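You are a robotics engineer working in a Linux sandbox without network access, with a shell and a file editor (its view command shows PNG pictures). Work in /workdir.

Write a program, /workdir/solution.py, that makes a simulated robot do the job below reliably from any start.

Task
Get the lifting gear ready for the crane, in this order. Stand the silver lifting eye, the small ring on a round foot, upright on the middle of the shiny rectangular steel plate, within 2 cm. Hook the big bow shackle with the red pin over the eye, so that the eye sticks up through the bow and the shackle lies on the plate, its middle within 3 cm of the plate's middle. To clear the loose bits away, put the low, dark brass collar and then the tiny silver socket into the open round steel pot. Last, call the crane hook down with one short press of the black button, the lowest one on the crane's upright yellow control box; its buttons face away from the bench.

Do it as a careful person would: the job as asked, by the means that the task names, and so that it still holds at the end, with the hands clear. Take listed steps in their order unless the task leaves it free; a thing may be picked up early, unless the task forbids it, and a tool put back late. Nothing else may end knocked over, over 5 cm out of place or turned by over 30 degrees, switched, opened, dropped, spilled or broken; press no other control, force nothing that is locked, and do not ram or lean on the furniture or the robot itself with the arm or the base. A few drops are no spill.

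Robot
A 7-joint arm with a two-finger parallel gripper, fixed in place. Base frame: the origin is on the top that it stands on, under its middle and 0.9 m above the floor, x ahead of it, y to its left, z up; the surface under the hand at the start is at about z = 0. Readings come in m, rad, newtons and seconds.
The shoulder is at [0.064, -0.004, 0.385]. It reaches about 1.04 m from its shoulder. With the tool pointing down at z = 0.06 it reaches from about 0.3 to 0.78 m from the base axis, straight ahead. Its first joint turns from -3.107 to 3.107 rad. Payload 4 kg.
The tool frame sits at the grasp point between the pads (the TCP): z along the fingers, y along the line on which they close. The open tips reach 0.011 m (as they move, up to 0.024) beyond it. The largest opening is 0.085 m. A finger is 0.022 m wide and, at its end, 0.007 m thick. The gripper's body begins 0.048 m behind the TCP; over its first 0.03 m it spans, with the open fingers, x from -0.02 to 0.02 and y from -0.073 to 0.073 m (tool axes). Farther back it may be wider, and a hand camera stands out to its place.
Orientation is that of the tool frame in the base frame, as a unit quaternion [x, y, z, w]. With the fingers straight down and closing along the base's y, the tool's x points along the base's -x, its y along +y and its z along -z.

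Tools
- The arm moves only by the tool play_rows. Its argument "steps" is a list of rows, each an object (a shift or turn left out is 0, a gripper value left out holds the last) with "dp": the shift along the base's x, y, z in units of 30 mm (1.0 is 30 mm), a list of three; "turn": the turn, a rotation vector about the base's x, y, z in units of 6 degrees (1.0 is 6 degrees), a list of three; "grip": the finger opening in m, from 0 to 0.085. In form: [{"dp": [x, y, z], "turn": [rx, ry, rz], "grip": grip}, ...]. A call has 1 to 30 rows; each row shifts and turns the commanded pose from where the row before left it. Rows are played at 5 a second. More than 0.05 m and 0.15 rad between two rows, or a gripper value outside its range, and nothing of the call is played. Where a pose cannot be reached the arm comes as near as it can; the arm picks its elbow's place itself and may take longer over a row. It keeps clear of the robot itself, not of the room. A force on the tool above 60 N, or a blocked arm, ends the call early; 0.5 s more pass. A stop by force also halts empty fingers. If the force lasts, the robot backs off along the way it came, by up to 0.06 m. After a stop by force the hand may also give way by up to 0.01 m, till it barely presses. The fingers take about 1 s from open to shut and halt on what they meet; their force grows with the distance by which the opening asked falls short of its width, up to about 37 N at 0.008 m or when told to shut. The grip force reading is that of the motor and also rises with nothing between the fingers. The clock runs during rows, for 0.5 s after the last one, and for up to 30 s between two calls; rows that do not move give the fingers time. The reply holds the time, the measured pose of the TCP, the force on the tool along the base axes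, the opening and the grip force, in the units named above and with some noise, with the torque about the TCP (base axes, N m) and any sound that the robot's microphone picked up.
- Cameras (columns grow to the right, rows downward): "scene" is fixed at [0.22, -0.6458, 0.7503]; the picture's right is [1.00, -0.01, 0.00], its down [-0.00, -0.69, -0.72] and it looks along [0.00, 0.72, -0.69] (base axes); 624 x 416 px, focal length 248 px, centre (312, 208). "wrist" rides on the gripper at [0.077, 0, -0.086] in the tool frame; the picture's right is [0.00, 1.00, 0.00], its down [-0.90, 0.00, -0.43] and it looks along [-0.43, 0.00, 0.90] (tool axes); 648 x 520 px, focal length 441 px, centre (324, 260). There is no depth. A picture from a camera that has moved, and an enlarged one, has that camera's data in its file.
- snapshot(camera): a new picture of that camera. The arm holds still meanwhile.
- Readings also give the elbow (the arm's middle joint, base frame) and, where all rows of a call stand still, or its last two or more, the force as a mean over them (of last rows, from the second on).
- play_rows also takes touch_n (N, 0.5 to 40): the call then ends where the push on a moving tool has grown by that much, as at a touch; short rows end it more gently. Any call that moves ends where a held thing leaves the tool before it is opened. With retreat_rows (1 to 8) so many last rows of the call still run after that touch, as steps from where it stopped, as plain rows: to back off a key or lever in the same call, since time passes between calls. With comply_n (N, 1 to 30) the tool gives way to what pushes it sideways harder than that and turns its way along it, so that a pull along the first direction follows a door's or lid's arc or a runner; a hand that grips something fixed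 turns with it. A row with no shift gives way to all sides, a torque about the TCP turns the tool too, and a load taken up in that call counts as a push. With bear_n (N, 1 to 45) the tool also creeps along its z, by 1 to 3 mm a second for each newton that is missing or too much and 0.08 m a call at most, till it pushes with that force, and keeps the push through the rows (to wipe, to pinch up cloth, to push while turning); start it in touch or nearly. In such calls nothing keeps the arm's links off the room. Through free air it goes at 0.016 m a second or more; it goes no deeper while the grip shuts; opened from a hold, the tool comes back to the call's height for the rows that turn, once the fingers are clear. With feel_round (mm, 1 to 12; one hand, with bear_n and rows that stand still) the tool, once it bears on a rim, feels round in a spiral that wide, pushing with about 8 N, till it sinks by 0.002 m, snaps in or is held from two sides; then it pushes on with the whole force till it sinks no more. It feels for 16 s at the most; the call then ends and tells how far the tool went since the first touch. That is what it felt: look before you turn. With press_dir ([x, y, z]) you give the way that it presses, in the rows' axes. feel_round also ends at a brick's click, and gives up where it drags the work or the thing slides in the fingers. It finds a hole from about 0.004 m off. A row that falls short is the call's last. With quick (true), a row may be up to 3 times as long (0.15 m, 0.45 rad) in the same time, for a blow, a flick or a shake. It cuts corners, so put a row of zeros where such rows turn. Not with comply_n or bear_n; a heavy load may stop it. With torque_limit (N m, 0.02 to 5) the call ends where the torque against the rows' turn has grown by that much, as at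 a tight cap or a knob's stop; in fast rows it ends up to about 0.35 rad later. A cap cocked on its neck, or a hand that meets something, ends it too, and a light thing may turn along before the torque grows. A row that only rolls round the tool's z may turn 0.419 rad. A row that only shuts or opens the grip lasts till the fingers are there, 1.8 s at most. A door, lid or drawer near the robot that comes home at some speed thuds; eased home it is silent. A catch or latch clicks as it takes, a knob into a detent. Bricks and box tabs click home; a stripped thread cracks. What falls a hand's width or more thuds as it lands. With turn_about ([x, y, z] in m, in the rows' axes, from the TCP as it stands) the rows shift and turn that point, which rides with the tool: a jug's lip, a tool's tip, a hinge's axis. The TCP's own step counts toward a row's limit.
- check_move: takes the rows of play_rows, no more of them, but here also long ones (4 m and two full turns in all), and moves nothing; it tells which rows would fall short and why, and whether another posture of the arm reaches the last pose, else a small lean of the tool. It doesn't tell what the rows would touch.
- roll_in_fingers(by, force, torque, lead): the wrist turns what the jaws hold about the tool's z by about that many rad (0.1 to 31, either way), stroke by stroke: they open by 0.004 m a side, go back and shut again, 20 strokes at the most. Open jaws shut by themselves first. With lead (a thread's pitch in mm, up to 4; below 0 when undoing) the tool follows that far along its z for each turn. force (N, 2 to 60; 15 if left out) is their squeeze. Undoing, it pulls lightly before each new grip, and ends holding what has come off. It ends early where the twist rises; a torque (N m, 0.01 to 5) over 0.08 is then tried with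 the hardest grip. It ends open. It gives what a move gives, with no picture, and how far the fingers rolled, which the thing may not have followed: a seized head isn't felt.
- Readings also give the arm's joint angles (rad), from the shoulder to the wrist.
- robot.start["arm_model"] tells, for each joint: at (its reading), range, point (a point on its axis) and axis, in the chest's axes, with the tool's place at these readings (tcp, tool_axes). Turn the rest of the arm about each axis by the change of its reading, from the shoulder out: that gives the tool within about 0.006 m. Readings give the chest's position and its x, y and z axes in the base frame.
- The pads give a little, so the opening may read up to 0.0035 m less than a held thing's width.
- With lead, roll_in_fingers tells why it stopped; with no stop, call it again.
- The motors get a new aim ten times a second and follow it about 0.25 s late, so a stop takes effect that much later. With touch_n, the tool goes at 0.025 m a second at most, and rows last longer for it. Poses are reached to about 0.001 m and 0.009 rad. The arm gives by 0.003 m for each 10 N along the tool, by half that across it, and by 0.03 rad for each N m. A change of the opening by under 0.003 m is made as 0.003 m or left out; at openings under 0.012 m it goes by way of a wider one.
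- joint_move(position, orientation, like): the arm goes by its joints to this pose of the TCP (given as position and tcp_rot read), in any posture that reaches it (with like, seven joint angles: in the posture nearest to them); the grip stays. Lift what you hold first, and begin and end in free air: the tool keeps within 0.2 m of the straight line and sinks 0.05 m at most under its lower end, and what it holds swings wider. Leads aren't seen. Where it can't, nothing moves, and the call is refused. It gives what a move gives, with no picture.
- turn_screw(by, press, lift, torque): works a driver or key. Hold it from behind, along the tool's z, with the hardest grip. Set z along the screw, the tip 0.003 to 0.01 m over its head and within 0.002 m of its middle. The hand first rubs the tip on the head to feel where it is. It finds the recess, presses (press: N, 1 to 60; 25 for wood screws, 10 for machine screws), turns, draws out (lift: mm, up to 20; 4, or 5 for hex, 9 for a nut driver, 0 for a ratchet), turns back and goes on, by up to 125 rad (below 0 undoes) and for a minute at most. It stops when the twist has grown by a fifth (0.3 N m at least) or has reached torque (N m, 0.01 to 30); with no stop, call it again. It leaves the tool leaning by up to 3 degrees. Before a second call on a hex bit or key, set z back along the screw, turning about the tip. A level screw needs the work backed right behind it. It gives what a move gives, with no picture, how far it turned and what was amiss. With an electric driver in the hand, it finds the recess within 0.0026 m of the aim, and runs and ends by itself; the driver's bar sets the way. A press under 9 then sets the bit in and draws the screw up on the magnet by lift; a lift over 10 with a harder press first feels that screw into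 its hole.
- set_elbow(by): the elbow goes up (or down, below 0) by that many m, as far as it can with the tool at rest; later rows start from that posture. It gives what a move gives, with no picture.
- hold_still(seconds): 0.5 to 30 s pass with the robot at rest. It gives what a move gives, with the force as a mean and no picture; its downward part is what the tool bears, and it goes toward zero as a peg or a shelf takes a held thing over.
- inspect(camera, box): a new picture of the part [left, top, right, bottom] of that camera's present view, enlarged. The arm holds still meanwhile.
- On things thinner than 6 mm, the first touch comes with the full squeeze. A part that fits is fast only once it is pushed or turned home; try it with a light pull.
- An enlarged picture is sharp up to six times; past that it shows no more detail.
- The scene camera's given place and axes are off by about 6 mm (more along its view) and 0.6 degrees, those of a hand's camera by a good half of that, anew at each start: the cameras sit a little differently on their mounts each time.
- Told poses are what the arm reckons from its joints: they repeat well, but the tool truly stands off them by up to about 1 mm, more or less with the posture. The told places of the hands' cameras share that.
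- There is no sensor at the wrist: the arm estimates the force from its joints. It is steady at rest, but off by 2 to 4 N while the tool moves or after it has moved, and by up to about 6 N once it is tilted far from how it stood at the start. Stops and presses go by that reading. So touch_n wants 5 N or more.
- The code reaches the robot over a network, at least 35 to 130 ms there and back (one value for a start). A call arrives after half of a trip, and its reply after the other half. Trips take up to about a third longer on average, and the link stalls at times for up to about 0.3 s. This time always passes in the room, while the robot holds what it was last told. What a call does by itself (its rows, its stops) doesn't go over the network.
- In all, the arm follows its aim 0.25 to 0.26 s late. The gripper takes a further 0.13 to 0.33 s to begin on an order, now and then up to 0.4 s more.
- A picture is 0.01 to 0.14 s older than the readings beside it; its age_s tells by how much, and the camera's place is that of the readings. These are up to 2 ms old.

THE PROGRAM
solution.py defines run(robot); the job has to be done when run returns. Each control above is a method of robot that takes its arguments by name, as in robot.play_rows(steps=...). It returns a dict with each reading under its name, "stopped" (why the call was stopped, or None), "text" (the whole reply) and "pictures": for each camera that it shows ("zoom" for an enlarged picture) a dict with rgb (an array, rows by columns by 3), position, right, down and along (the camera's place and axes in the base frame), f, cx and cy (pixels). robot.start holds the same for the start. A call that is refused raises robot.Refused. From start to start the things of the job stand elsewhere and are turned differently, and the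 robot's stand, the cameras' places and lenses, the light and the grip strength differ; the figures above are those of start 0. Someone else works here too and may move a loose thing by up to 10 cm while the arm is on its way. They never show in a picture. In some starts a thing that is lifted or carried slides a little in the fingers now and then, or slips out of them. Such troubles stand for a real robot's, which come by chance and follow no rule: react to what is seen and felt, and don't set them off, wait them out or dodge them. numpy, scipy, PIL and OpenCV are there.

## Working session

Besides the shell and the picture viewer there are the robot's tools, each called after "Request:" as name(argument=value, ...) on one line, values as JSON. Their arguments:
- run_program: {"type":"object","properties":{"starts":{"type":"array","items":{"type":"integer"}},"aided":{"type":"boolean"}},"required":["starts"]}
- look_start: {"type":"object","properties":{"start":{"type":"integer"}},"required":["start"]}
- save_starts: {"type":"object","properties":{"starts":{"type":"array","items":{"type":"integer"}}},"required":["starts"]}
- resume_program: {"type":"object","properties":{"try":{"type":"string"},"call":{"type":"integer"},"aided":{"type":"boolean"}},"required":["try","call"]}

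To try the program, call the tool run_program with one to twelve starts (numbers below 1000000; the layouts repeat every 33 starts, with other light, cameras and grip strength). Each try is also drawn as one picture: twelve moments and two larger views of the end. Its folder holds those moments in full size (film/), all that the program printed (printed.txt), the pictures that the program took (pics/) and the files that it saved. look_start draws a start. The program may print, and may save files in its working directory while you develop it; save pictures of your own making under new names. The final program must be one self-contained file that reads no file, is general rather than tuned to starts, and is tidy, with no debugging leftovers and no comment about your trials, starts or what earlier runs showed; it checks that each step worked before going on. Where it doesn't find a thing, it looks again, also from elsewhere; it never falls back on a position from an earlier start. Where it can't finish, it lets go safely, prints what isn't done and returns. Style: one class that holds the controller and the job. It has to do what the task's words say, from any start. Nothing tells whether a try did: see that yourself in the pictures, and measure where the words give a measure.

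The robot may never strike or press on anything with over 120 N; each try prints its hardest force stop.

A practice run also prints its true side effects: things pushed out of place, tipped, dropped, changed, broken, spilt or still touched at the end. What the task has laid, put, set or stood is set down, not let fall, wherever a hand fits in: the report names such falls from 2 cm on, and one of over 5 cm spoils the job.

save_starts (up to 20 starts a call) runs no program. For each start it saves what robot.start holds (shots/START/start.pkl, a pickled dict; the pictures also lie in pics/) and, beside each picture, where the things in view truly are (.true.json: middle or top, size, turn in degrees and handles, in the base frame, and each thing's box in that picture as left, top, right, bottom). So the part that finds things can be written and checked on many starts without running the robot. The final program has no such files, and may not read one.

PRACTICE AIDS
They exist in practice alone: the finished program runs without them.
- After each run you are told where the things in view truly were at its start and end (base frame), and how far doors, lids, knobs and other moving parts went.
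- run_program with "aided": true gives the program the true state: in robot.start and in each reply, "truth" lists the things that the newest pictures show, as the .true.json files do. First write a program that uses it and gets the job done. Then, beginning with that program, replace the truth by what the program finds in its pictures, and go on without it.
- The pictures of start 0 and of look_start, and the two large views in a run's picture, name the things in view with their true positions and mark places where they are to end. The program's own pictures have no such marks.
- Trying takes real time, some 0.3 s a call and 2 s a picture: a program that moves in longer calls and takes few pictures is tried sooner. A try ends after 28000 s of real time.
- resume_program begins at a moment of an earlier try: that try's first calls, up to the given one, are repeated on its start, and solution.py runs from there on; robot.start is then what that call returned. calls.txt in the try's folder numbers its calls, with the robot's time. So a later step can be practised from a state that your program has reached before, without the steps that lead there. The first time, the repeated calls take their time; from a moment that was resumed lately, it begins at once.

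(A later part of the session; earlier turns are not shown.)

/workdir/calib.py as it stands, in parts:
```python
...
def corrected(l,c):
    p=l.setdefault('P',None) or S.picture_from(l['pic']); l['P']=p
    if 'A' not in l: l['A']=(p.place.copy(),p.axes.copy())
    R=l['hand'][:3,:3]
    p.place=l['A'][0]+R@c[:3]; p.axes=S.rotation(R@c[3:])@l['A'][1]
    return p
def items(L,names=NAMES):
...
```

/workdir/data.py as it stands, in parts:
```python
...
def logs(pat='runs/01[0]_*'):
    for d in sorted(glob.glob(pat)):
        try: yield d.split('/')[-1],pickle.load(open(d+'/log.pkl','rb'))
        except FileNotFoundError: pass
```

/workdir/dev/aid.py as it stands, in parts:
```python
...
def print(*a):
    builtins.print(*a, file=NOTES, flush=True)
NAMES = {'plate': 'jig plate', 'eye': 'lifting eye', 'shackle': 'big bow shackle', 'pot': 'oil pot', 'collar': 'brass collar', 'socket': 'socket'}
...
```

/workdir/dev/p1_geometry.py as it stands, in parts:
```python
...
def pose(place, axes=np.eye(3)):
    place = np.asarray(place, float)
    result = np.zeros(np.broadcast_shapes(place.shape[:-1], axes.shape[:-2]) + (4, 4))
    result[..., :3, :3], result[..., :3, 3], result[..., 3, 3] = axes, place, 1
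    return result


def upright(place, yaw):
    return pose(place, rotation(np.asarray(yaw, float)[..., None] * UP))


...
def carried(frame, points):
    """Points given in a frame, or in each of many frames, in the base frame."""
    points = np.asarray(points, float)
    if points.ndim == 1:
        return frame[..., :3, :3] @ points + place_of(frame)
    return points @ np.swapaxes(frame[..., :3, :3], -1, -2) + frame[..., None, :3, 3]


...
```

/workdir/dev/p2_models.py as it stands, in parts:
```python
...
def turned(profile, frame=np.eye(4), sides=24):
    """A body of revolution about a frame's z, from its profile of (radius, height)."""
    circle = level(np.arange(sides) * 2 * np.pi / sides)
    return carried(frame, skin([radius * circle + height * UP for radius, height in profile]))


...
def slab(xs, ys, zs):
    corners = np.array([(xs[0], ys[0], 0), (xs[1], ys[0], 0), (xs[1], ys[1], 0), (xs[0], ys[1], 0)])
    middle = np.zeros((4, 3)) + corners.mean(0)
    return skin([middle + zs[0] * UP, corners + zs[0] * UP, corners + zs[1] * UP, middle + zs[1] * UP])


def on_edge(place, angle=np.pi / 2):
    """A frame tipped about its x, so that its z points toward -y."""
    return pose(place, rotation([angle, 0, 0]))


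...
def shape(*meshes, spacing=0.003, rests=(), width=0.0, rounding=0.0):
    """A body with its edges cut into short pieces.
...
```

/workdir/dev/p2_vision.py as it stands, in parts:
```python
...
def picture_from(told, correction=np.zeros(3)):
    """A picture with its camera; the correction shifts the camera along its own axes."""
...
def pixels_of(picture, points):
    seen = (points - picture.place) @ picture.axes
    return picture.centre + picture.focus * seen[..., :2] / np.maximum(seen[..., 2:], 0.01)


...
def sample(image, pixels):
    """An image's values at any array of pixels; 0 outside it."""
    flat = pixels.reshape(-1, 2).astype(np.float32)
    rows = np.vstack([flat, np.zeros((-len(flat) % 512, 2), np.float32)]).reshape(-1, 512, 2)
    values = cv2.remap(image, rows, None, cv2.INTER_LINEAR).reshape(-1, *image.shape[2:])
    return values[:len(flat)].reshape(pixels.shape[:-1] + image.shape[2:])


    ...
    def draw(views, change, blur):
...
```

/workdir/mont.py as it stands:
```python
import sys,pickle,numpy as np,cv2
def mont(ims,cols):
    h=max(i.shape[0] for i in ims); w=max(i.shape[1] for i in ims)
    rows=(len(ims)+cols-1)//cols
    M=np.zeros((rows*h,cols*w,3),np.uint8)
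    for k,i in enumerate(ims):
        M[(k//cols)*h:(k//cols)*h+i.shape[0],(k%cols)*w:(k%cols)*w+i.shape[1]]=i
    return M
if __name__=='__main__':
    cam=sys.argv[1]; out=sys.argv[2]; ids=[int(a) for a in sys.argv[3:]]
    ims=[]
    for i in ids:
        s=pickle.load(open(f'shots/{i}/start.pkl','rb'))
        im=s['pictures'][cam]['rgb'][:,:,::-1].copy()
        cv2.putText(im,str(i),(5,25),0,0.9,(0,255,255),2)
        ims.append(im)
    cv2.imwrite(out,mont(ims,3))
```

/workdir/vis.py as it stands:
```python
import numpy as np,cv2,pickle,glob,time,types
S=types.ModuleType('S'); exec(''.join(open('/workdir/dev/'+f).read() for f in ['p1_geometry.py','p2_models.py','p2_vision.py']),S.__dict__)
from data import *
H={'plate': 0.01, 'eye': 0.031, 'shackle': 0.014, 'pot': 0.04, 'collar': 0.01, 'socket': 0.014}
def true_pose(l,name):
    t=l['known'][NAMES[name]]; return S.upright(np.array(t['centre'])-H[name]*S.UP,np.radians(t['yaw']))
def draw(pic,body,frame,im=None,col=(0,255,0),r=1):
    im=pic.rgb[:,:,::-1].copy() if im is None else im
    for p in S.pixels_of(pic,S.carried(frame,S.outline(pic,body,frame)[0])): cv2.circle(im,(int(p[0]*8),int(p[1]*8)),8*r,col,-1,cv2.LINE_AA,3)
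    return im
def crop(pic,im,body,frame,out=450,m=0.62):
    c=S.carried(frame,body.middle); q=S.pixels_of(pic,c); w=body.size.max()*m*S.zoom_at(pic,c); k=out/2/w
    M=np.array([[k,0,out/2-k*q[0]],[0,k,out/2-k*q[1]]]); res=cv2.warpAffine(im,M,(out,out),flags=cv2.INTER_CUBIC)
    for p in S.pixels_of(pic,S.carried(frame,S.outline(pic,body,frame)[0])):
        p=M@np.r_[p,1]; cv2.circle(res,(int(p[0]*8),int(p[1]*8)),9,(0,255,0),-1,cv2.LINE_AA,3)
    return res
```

View /workdir/view/a.png

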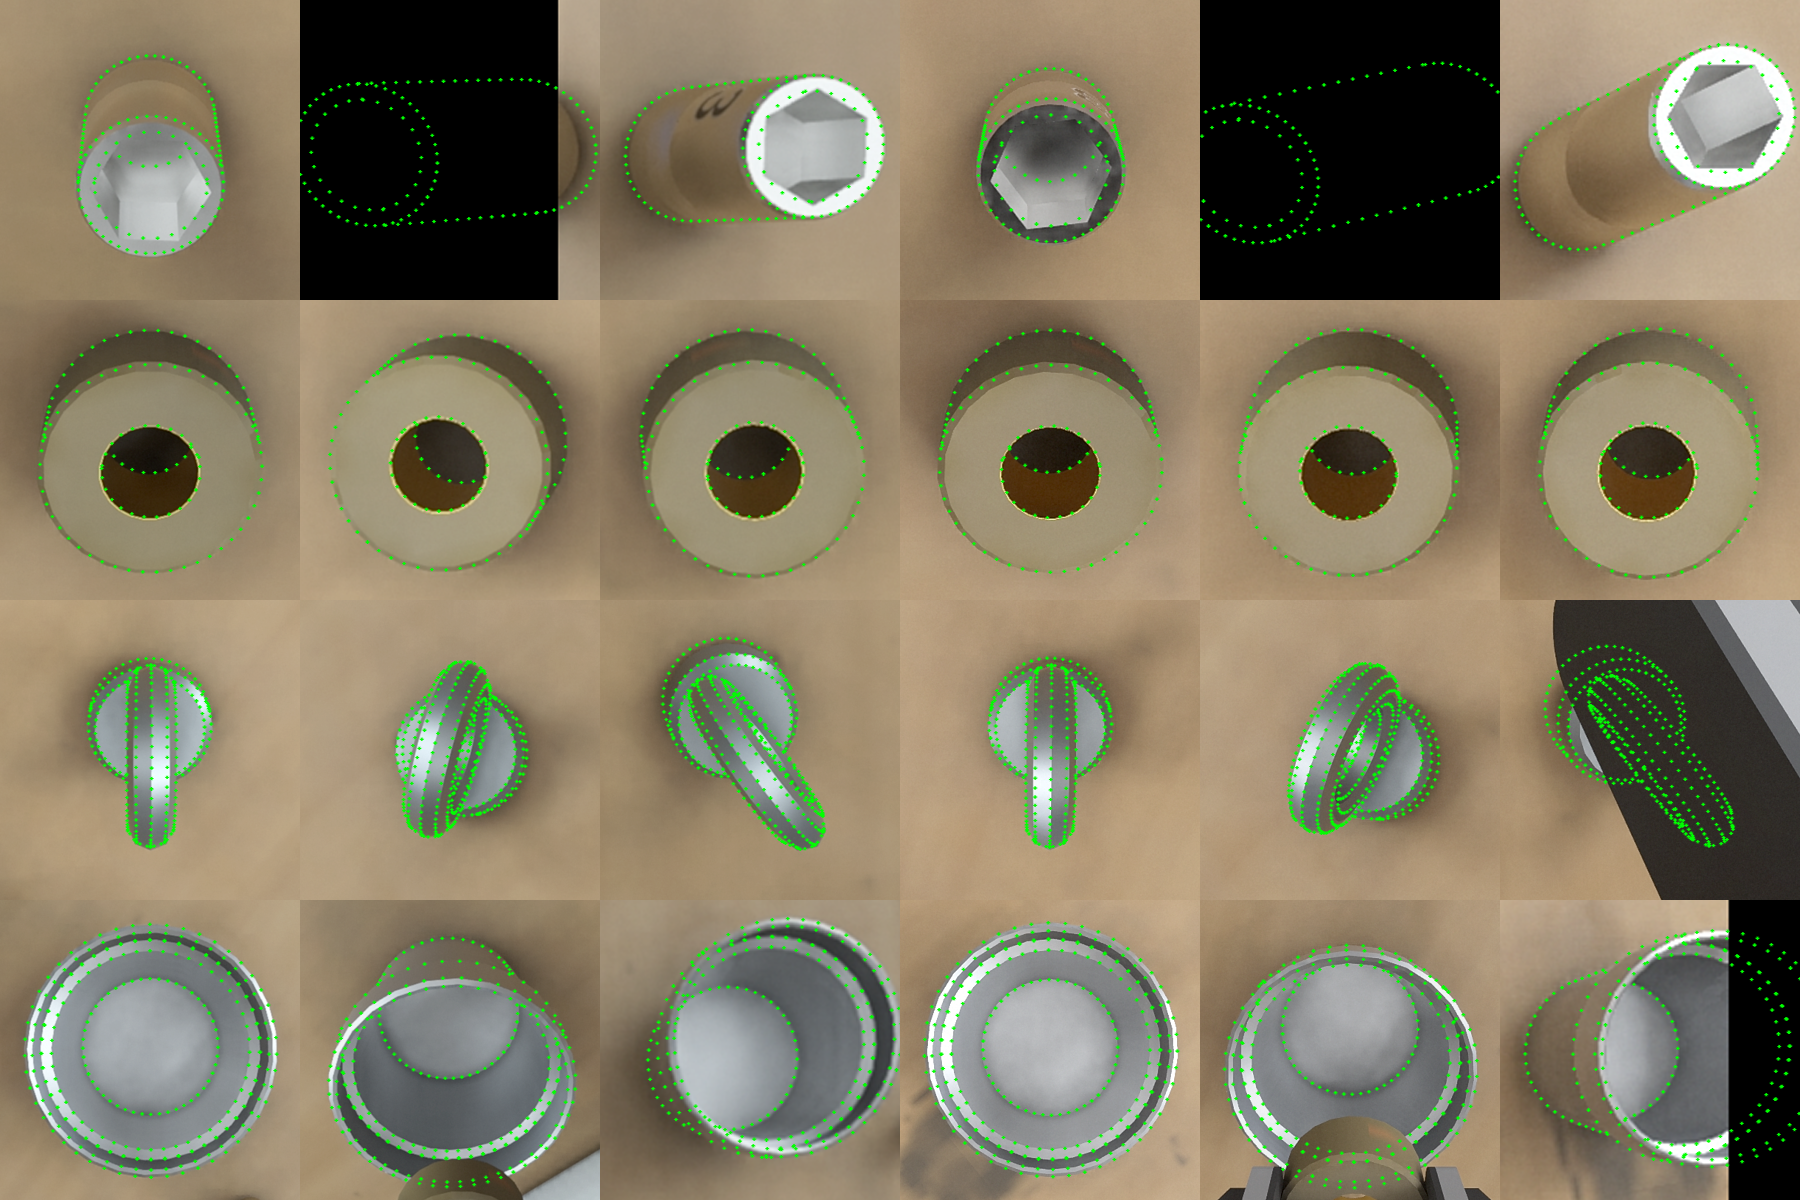

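```bash
cd /workdir; export OMP_NUM_THREADS=1 OPENBLAS_NUM_THREADS=1; cat > t3.py <<'E'
from calib import *
C=pickle.load(open('calib_pad.pkl','rb'))
PT=dict(plate=[(x,y,20) for x in(-70,0,70) for y in (-40,0,40)],collar=[(13*np.cos(a),13*np.sin(a),20) for a in range(6)],hole=[(0,0,20)],
 socket=[(5*np.cos(a),5*np.sin(a),28) for a in range(6)],eye=[(0,0,62),(10,0,60),(-10,0,60),(0,12,13),(0,-12,13)],pin=[(-62,y,24) for y in(-5,0,5)],
 shackle=[(52,0,18),(20,36,20),(20,-36,20),(-30,25,24),(-30,-25,24)],pot=[(25*np.cos(a),25*np.sin(a),80) for a in range(6)])
def ch(v): return np.stack([v[...,0]-v[...,2],v[...,1]-(v[...,0]+v[...,2])/2,v.mean(-1)],-1)
np.set_printoptions(precision=2,suppress=True,linewidth=200)
for name,L in logs():
    R={k:[] for k in PT}; W=[]
    for l in L:
        if l['tag'] not in ('survey0','survey1','survey2','survey3','survey4'): continue
        p=corrected(l,C[name]); c=ch(p.logs); cc=c[:320].reshape(-1,3); m=cc[(cc[:,0]>np.percentile(cc[:,0],70)-0.2)]; w=np.median(m,0); W.append(w)
        for k,pts in PT.items():
            n={'hole':'collar','pin':'shackle'}.get(k,k)
            if NAMES[n] not in l['known']: continue
            q=S.pixels_of(p,S.carried(true_pose(l,n),np.array(pts)/1000))
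            if (q>5).all() and (q<[640,320]).all(): R[k].append(np.median(S.sample(c,q),0)-w)
    print(name[9:].ljust(2),'wood',np.median(W,0),np.ptp(W,axis=0)[:1],' '.join('%s(%.2f %.2f %.1f)'%(k[:3],*np.median(v,0)) for k,v in R.items() if v))
E
python t3.py
```

```text
0  wood [0.48 0.04 4.87] [0.03] pla(-0.52 -0.06 0.5) hol(-0.08 -0.07 -1.5) soc(-0.48 -0.05 0.5) eye(-0.54 -0.04 -0.1) pin(0.47 -0.41 -0.4) sha(-0.56 -0.04 0.2) pot(-0.51 -0.04 -0.1)
1  wood [0.54 0.05 4.87] [0.1] col(-0.08 0.03 -0.1) hol(-0.02 0.01 -1.5) soc(-0.49 -0.04 0.2) eye(-0.54 -0.05 0.1) pin(0.41 -0.41 -0.3) sha(-0.55 -0.03 0.1) pot(-0.47 -0.05 0.0)
10 wood [0.47 0.04 4.83] [0.78] pla(-0.50 -0.05 0.5) col(-0.10 0.03 -0.1) hol(-0.10 -0.04 -1.9) soc(-0.45 -0.04 0.2) pin(0.36 -0.40 -0.2) sha(-0.55 -0.04 0.3) pot(-0.49 -0.04 -0.4)
12 wood [0.58 0.03 4.85] [0.02] pla(-0.51 -0.05 0.6) col(-0.12 0.03 -0.1) hol(0.21 0.01 -1.4) soc(-0.47 -0.04 0.6) eye(-0.55 -0.04 -0.1) pin(0.36 -0.42 -0.2) sha(-0.56 -0.04 0.1)
13 wood [0.46 0.04 5.02] [0.08] pla(-0.46 -0.04 0.5) col(-0.11 0.03 -0.0) hol(-0.10 -0.03 -1.5) soc(-0.44 -0.04 0.2) eye(-0.52 -0.04 -0.0) pin(0.41 -0.42 -0.2) sha(-0.54 -0.04 0.2) pot(-0.48 -0.05 -0.4)
2  wood [0.43 0.05 4.86] [0.09] pla(-0.50 -0.05 0.6) col(-0.11 0.03 -0.0) hol(0.27 0.05 -1.5) soc(-0.41 -0.04 -0.0) eye(-0.53 -0.03 0.3) pin(0.35 -0.40 -0.2) sha(-0.55 -0.04 0.1) pot(-0.47 -0.04 -0.2)
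3  wood [0.66 0.02 4.97] [0.1] col(-0.12 0.02 -0.1) hol(0.17 0.01 -1.5) soc(-0.41 -0.03 0.0) eye(-0.52 -0.04 -0.1) pin(0.40 -0.42 -0.3) sha(-0.53 -0.04 -0.0) pot(-0.47 -0.05 -0.3)
4  wood [0.49 0.05 4.93] [0.03] pla(-0.51 -0.05 0.5) col(-0.12 0.03 -0.1) hol(0.27 0.06 -1.3) soc(-0.45 -0.04 0.1) eye(-0.55 -0.04 -0.0) pin(0.49 -0.44 -0.4) sha(-0.55 -0.04 -0.1)
5  wood [0.47 0.04 4.99] [0.68] pla(-0.49 -0.05 0.5) col(-0.11 0.03 -0.1) hol(0.60 0.09 -1.3) soc(-0.45 -0.04 0.1) eye(-0.54 -0.04 0.2) pin(0.43 -0.41 -0.3) sha(-0.54 -0.03 0.3) pot(-0.09 -0.01 -0.5)
7  wood [0.52 0.04 4.87] [0.03] col(-0.10 0.03 -0.1) hol(0.10 -0.01 -1.5) soc(-0.45 -0.05 0.3) eye(-0.53 -0.04 -0.0) pin(0.47 -0.44 -0.3) sha(-0.56 -0.04 0.2) pot(-0.50 -0.06 0.1)
8  wood [0.43 0.05 4.96] [0.07] pla(-0.48 -0.05 0.1) col(-0.03 0.01 0.0) hol(-0.05 -0.00 0.0) soc(-0.46 -0.04 0.2) eye(-0.53 -0.03 0.0) pin(0.37 -0.41 -0.3) sha(-0.54 -0.03 0.1) pot(-0.50 -0.05 -0.3)
9  wood [0.47 0.05 4.98] [0.08] col(-0.12 0.02 -0.0) hol(0.19 -0.03 -1.6) soc(-0.43 -0.04 0.1) eye(-0.54 -0.04 0.0) pin(0.38 -0.41 -0.3) sha(-0.54 -0.04 0.0) pot(-0.48 -0.05 -0.0)
```

```bash
cd /workdir; python -c "
import pickle,cv2,numpy as np
from mont import mont
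ims=[]
for i in range(33):
    im=pickle.load(open(f'shots/{i}/start.pkl','rb'))['pictures']['scene']['rgb'][:,:,::-1]
    im=cv2.resize(im,(330,220),interpolation=cv2.INTER_AREA); cv2.putText(im,str(i),(3,18),0,0.6,(0,255,255),2); ims.append(im)
cv2.imwrite('view/a.png',mont(ims,6))"
```

```text
(no output)
```

View /workdir/view/a.png

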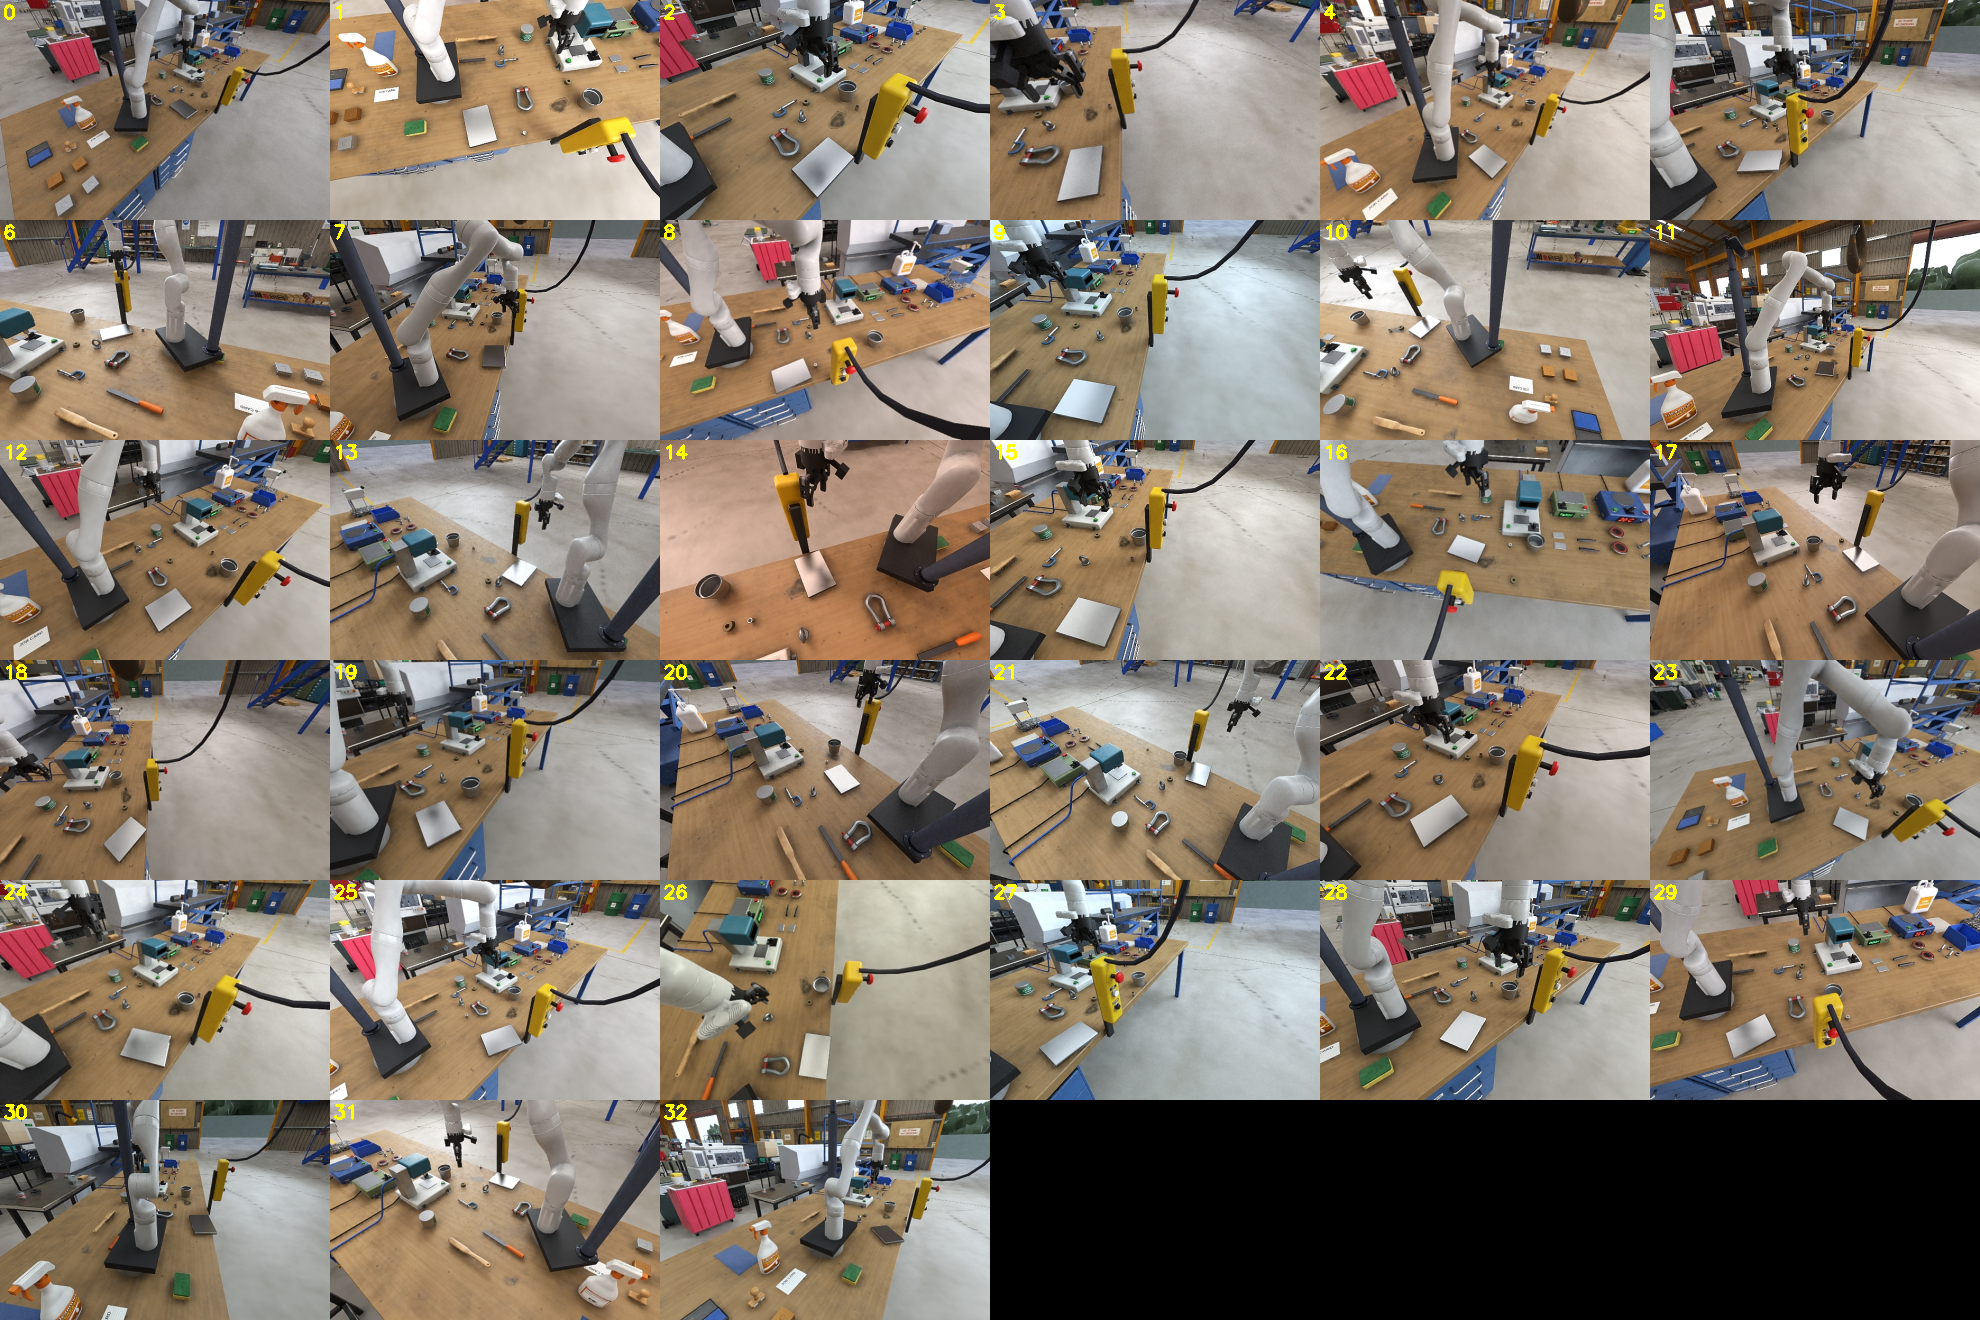

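```bash
cd /workdir; export OMP_NUM_THREADS=1 OPENBLAS_NUM_THREADS=1; cat > t4.py <<'E'
from calib import *
C=pickle.load(open('calib_pad.pkl','rb'))
box=S.shape(S.slab((-35,35),(7,65),(100,370)),*[S.turned([(0,-8),(r,-8),(r,d),(0,d)],S.on_edge([0,0,z]),16) for r,d,z in((11.5,6,.16),(11.5,6,.23))],S.slab((-15,15),(65,85),(-50,320)),spacing=0.005)
ims=[]
for name,L in logs('runs/010_start[12379]*'):
    for l in L:
        if l['tag']=='button' and len(ims)<4:
            p=corrected(l,C[name]); im=(255*(p.rgb[:,:,::-1]/255)**0.7).astype(np.uint8); ims.append(draw(p,box,l['box'],im))
        if l['tag']=='box' and name in('010_start2','010_start13'):
            p=S.picture_from(l['pic']); ims2=globals().setdefault('ims2',[]); ims2.append(draw(p,box,l['box']))
cv2.imwrite('view/a.png',mont(ims+ims2,3))
E
python t4.py
```

```text
(no output)
```

View /workdir/view/a.png

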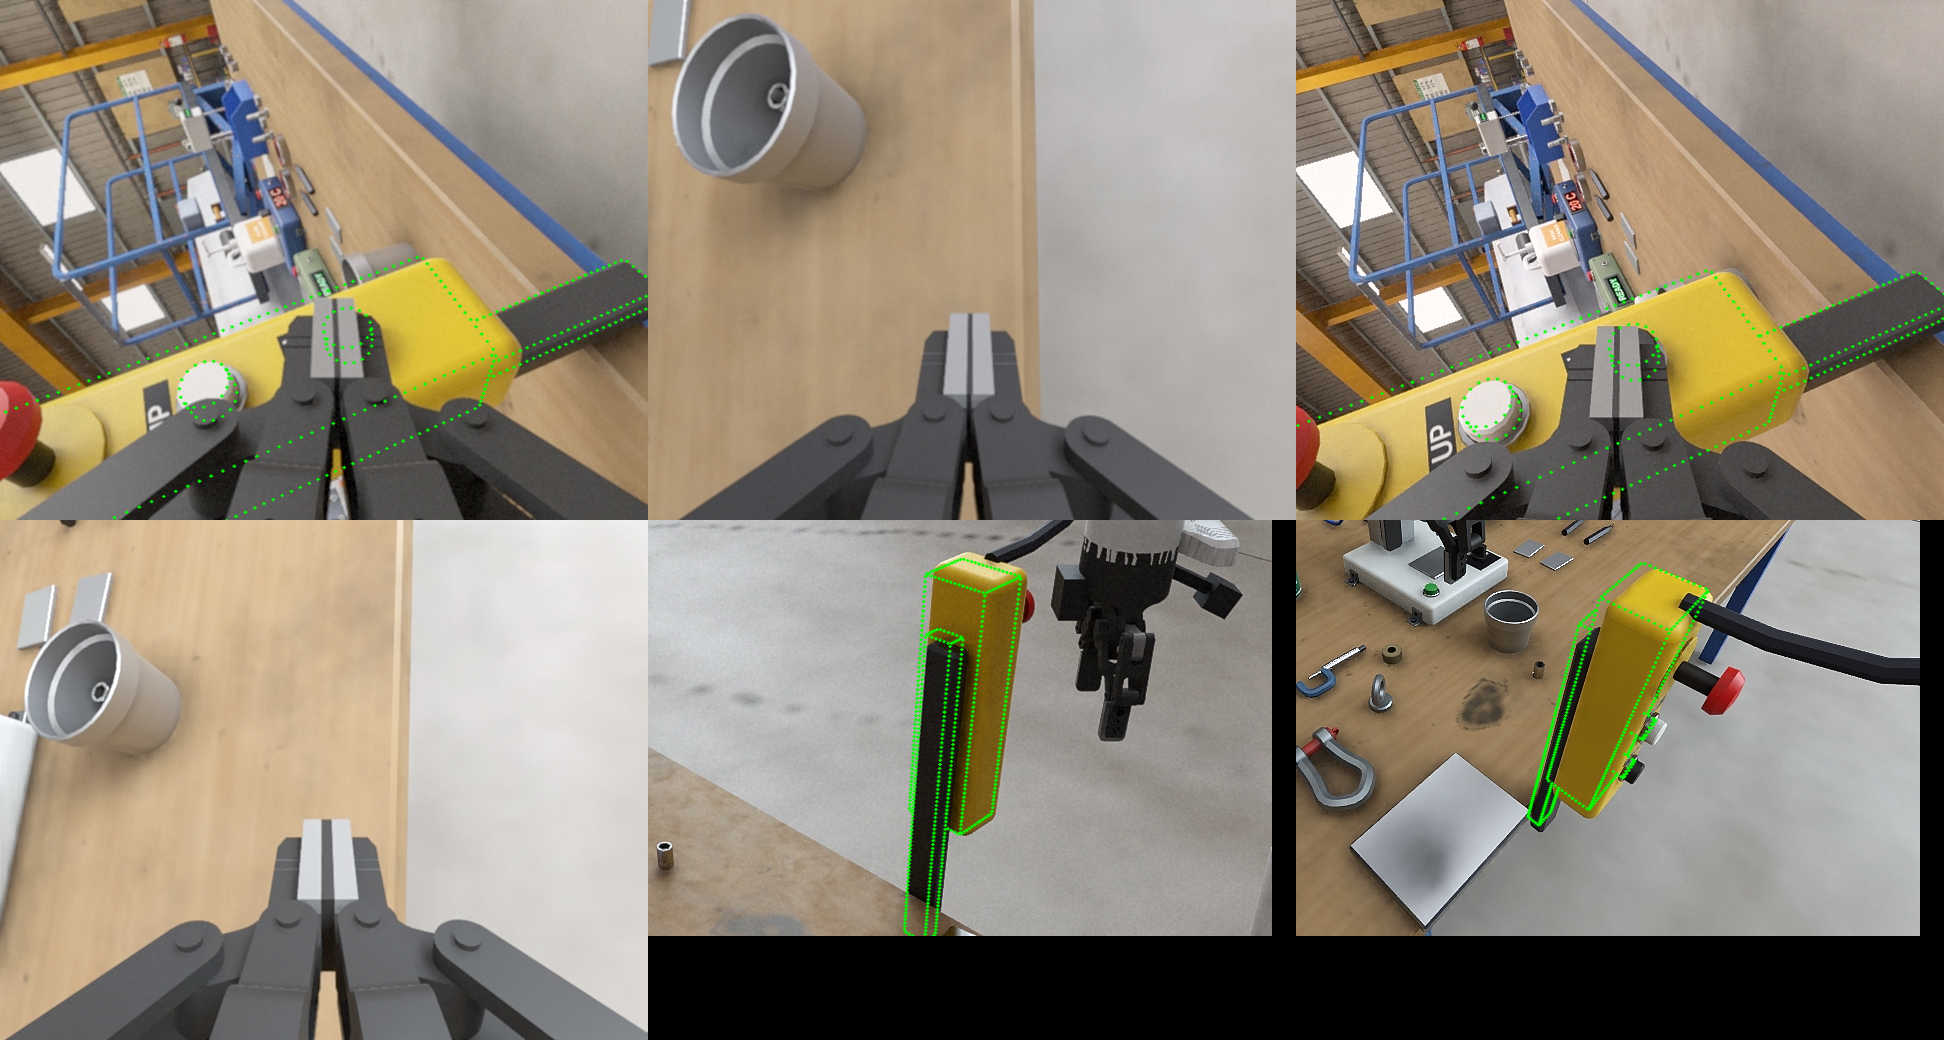

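Request:
save_starts(starts=[990,991,992,993,994,995,996,997,998,999,1000,1001,1002,1003,1004,1005,1006,1007,1008,1009])

```text
shots/990: start.pkl, pics/000_scene.true.json, pics/000_wrist.true.json
shots/991: start.pkl, pics/000_scene.true.json, pics/000_wrist.true.json
shots/992: start.pkl, pics/000_scene.true.json, pics/000_wrist.true.json
shots/993: start.pkl, pics/000_scene.true.json, pics/000_wrist.true.json
shots/994: start.pkl, pics/000_scene.true.json, pics/000_wrist.true.json
shots/995: start.pkl, pics/000_scene.true.json, pics/000_wrist.true.json
shots/996: start.pkl, pics/000_scene.true.json, pics/000_wrist.true.json
shots/997: start.pkl, pics/000_scene.true.json, pics/000_wrist.true.json
shots/998: start.pkl, pics/000_scene.true.json, pics/000_wrist.true.json
shots/999: start.pkl, pics/000_scene.true.json, pics/000_wrist.true.json
shots/1000: start.pkl, pics/000_scene.true.json, pics/000_wrist.true.json
shots/1001: start.pkl, pics/000_scene.true.json, pics/000_wrist.true.json
shots/1002: start.pkl, pics/000_scene.true.json, pics/000_wrist.true.json
shots/1003: start.pkl, pics/000_scene.true.json, pics/000_wrist.true.json
shots/1004: start.pkl, pics/000_scene.true.json, pics/000_wrist.true.json
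shots/1005: start.pkl, pics/000_scene.true.json, pics/000_wrist.true.json
shots/1006: start.pkl, pics/000_scene.true.json, pics/000_wrist.true.json
shots/1007: start.pkl, pics/000_scene.true.json, pics/000_wrist.true.json
shots/1008: start.pkl, pics/000_scene.true.json, pics/000_wrist.true.json
shots/1009: start.pkl, pics/000_scene.true.json, pics/000_wrist.true.json
```

Request:
save_starts(starts=[1010,1011,1012,1013,1014,1015,1016,1017,1018,1019,1020,1021,1022,1029,1037,1043,1030,1062,1070,1076])

```text
shots/1010: start.pkl, pics/000_scene.true.json, pics/000_wrist.true.json
shots/1011: start.pkl, pics/000_scene.true.json, pics/000_wrist.true.json
shots/1012: start.pkl, pics/000_scene.true.json, pics/000_wrist.true.json
shots/1013: start.pkl, pics/000_scene.true.json, pics/000_wrist.true.json
shots/1014: start.pkl, pics/000_scene.true.json, pics/000_wrist.true.json
shots/1015: start.pkl, pics/000_scene.true.json, pics/000_wrist.true.json
shots/1016: start.pkl, pics/000_scene.true.json, pics/000_wrist.true.json
shots/1017: start.pkl, pics/000_scene.true.json, pics/000_wrist.true.json
shots/1018: start.pkl, pics/000_scene.true.json, pics/000_wrist.true.json
shots/1019: start.pkl, pics/000_scene.true.json, pics/000_wrist.true.json
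shots/1020: start.pkl, pics/000_scene.true.json, pics/000_wrist.true.json
shots/1021: start.pkl, pics/000_scene.true.json, pics/000_wrist.true.json
shots/1022: start.pkl, pics/000_scene.true.json, pics/000_wrist.true.json
shots/1029: start.pkl, pics/000_scene.true.json, pics/000_wrist.true.json
shots/1037: start.pkl, pics/000_scene.true.json, pics/000_wrist.true.json
shots/1043: start.pkl, pics/000_scene.true.json, pics/000_wrist.true.json
shots/1030: start.pkl, pics/000_scene.true.json, pics/000_wrist.true.json
shots/1062: start.pkl, pics/000_scene.true.json, pics/000_wrist.true.json
shots/1070: start.pkl, pics/000_scene.true.json, pics/000_wrist.true.json
shots/1076: start.pkl, pics/000_scene.true.json, pics/000_wrist.true.json
```

```bash
cd /workdir; cat > boxtruth.py <<'E'
import json,pickle,numpy as np,glob
def truth(i):
    T={}
    for c in ('scene','wrist'):
        d=json.load(open(f'shots/{i}/pics/000_{c}.true.json'))
        d=d if isinstance(d,list) else [v for v in d.values() if isinstance(v,list)][0]
        for t in d: T[t['name']]=t
    return T
def box(i):
    T={}
    for j in IDS:
        if j%33==i%33: T.update(truth(j))
    a=np.radians(T['big bow shackle']['yaw']+90); u=np.array([np.cos(a),np.sin(a),0]); v=np.array([-u[1],u[0],0])
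    for n, off in [('crane hoist down button', (0, 0)), ('crane hoist up button', (0, 0)), ('crane emergency stop', (0, -0.026)), ('dot marker mark button', (0.187, 0.499))]:
        if n in T: return np.array(T[n]['centre'])*[1,1,0]-off[0]*u-off[1]*v,a
    return None,a
IDS=sorted(int(p.split('/')[1]) for p in glob.glob('shots/*'))
if __name__=='__main__':
    for i in (0,990,6,996,1029,1062,14,1004,1037):
        s=pickle.load(open(f'shots/{i}/start.pkl','rb')); p=s['pictures']['scene']
        print(i,np.round(p['position'],2),round(p['f']),s['position'],box(i),truth(i).get('jig plate',{}).get('centre'))
E
python boxtruth.py
```

```text
0 [ 0.22 -0.65  0.75] 248 [0.3814, 0.3359, 0.3486] (array([0.74361522, 0.11638478, 0.        ]), np.float64(0.7853981633974483)) [0.386, 0.151, 0.01]
990 [ 0.05 -0.64  0.59] 234 [0.5245, 0.1429, 0.4] (array([0.74361522, 0.11638478, 0.        ]), np.float64(0.7853981633974483)) [0.386, 0.151, 0.01]
6 [0.4  0.65 0.59] 305 [0.2382, -0.3935, 0.3585] (array([ 0.18738478, -0.53161522,  0.        ]), np.float64(-0.7853981633974483)) [0.327, -0.342, 0.01]
996 [0.4  0.65 0.59] 306 [0.445, -0.1169, 0.392] (array([ 0.18738478, -0.53161522,  0.        ]), np.float64(-0.7853981633974483)) [0.327, -0.342, 0.01]
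1029 [0.4  0.65 0.59] 242 [0.5421, -0.0445, 0.3752] (array([ 0.18738478, -0.53161522,  0.        ]), np.float64(-0.7853981633974483)) [0.327, -0.342, 0.01]
1062 [0.4  0.65 0.59] 263 [0.2918, -0.3712, 0.3447] (array([ 0.18738478, -0.53161522,  0.        ]), np.float64(-0.7853981633974483)) [0.327, -0.342, 0.01]
14 [0.22 0.5  0.59] 241 [0.4266, 0.1719, 0.3084] (array([0.531, 0.187, 0.   ]), np.float64(0.7853981633974483)) [0.37, 0.33, 0.01]
1004 [0.22 0.65 0.59] 250 [0.3449, 0.1509, 0.3672] (array([0.531, 0.187, 0.   ]), np.float64(0.7853981633974483)) [0.37, 0.33, 0.01]
1037 [0.22 0.65 0.59] 277 [0.3858, 0.3327, 0.321] (array([0.531, 0.187, 0.   ]), np.float64(0.7853981633974483)) [0.37, 0.33, 0.01]
```

```bash
cd /workdir; export OMP_NUM_THREADS=1 OPENBLAS_NUM_THREADS=1; cat > t3.py <<'E'
from calib import *
import boxtruth as B
def ch(v): return np.stack([v[...,0]-v[...,2],v[...,1]-(v[...,0]+v[...,2])/2,v.mean(-1)],-1)
np.set_printoptions(precision=2,suppress=True,linewidth=200)
R=[]
for i in B.IDS:
    s=pickle.load(open(f'shots/{i}/start.pkl','rb')); o,a=B.box(i); bx=S.upright(o,a)
    hand=S.pose(s['position'],S.Rotation.from_quat(s['tcp_rot']).as_matrix())
    p=S.picture_from(s['pictures']['wrist'])
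    f,sc=S.fit([p],S.PADS,hand,(0.014,0.014,0.014,0.004,0.004,0.01),0.001,0.0003,axes=p.axes)
    strip=np.array([(0.011,y,z) for y in(-0.0468,0.0468) for z in np.linspace(-0.024,0.008,8)])
    n=np.median(S.sample(ch(p.logs),S.pixels_of(p,S.carried(f,strip))),0)
    g=S.carried(bx,np.array([(u,v,0) for u in np.arange(-.4,.4,.02) for v in np.arange(.11,.7,.02)]))
    def med(p,g,lim):
        q=S.pixels_of(p,g); ok=(q>0).all(1)&(q<lim).all(1); return np.median(S.sample(ch(p.logs),q[ok]),0) if ok.sum()>80 else np.full(3,np.nan)
    w=med(p,g,[648,320]); ps=S.picture_from(s['pictures']['scene']); ws=med(ps,g,ps.size)
    y=med(ps,S.carried(bx,np.array([(u,v,z) for u in(-.015,0,.015) for v in(.025,.035,.045) for z in np.linspace(.12,.36,14)])),ps.size)
    fl=med(ps,S.carried(bx,np.array([(u,v,0) for u in np.arange(-.3,.3,.02) for v in np.arange(-.2,-.05,.02)])),ps.size)
    R.append(np.r_[sc,(f-hand)[:3,3]*1000,w-n,ws,y-ws,fl-ws])
R=np.array(R); print('score dx dy dz | wood-pad | scene wood | yellow-wood | floor-wood')
for q in (0,5,50,95,100): print(np.nanpercentile(R,q,axis=0))
E
python t3.py
```

```text
score dx dy dz | wood-pad | scene wood | yellow-wood | floor-wood
[ 0.62 -5.99 -4.83 -9.6  -0.1   0.    0.2   0.22 -0.    4.56 -0.49 -0.04 -1.29 -0.48 -0.05  0.04]
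[ 0.65 -4.15 -3.8  -7.54  0.24  0.03  0.3   0.28  0.01  4.72  0.07  0.03 -1.07 -0.47 -0.05  0.15]
[ 0.73  0.27  0.06 -0.21  0.35  0.04  0.47  0.5   0.05  4.87  1.19  0.52 -0.51 -0.45 -0.04  0.32]
[ 0.81  5.31  3.22  6.46  0.43  0.05  0.61  0.57  0.06  5.08  1.3   0.58 -0.16 -0.21 -0.01  0.45]
[ 0.83  7.31  4.35  9.88  0.48  0.05  0.66  0.7   0.08  5.22  1.4   0.59  0.31 -0.19 -0.01  0.54]
```

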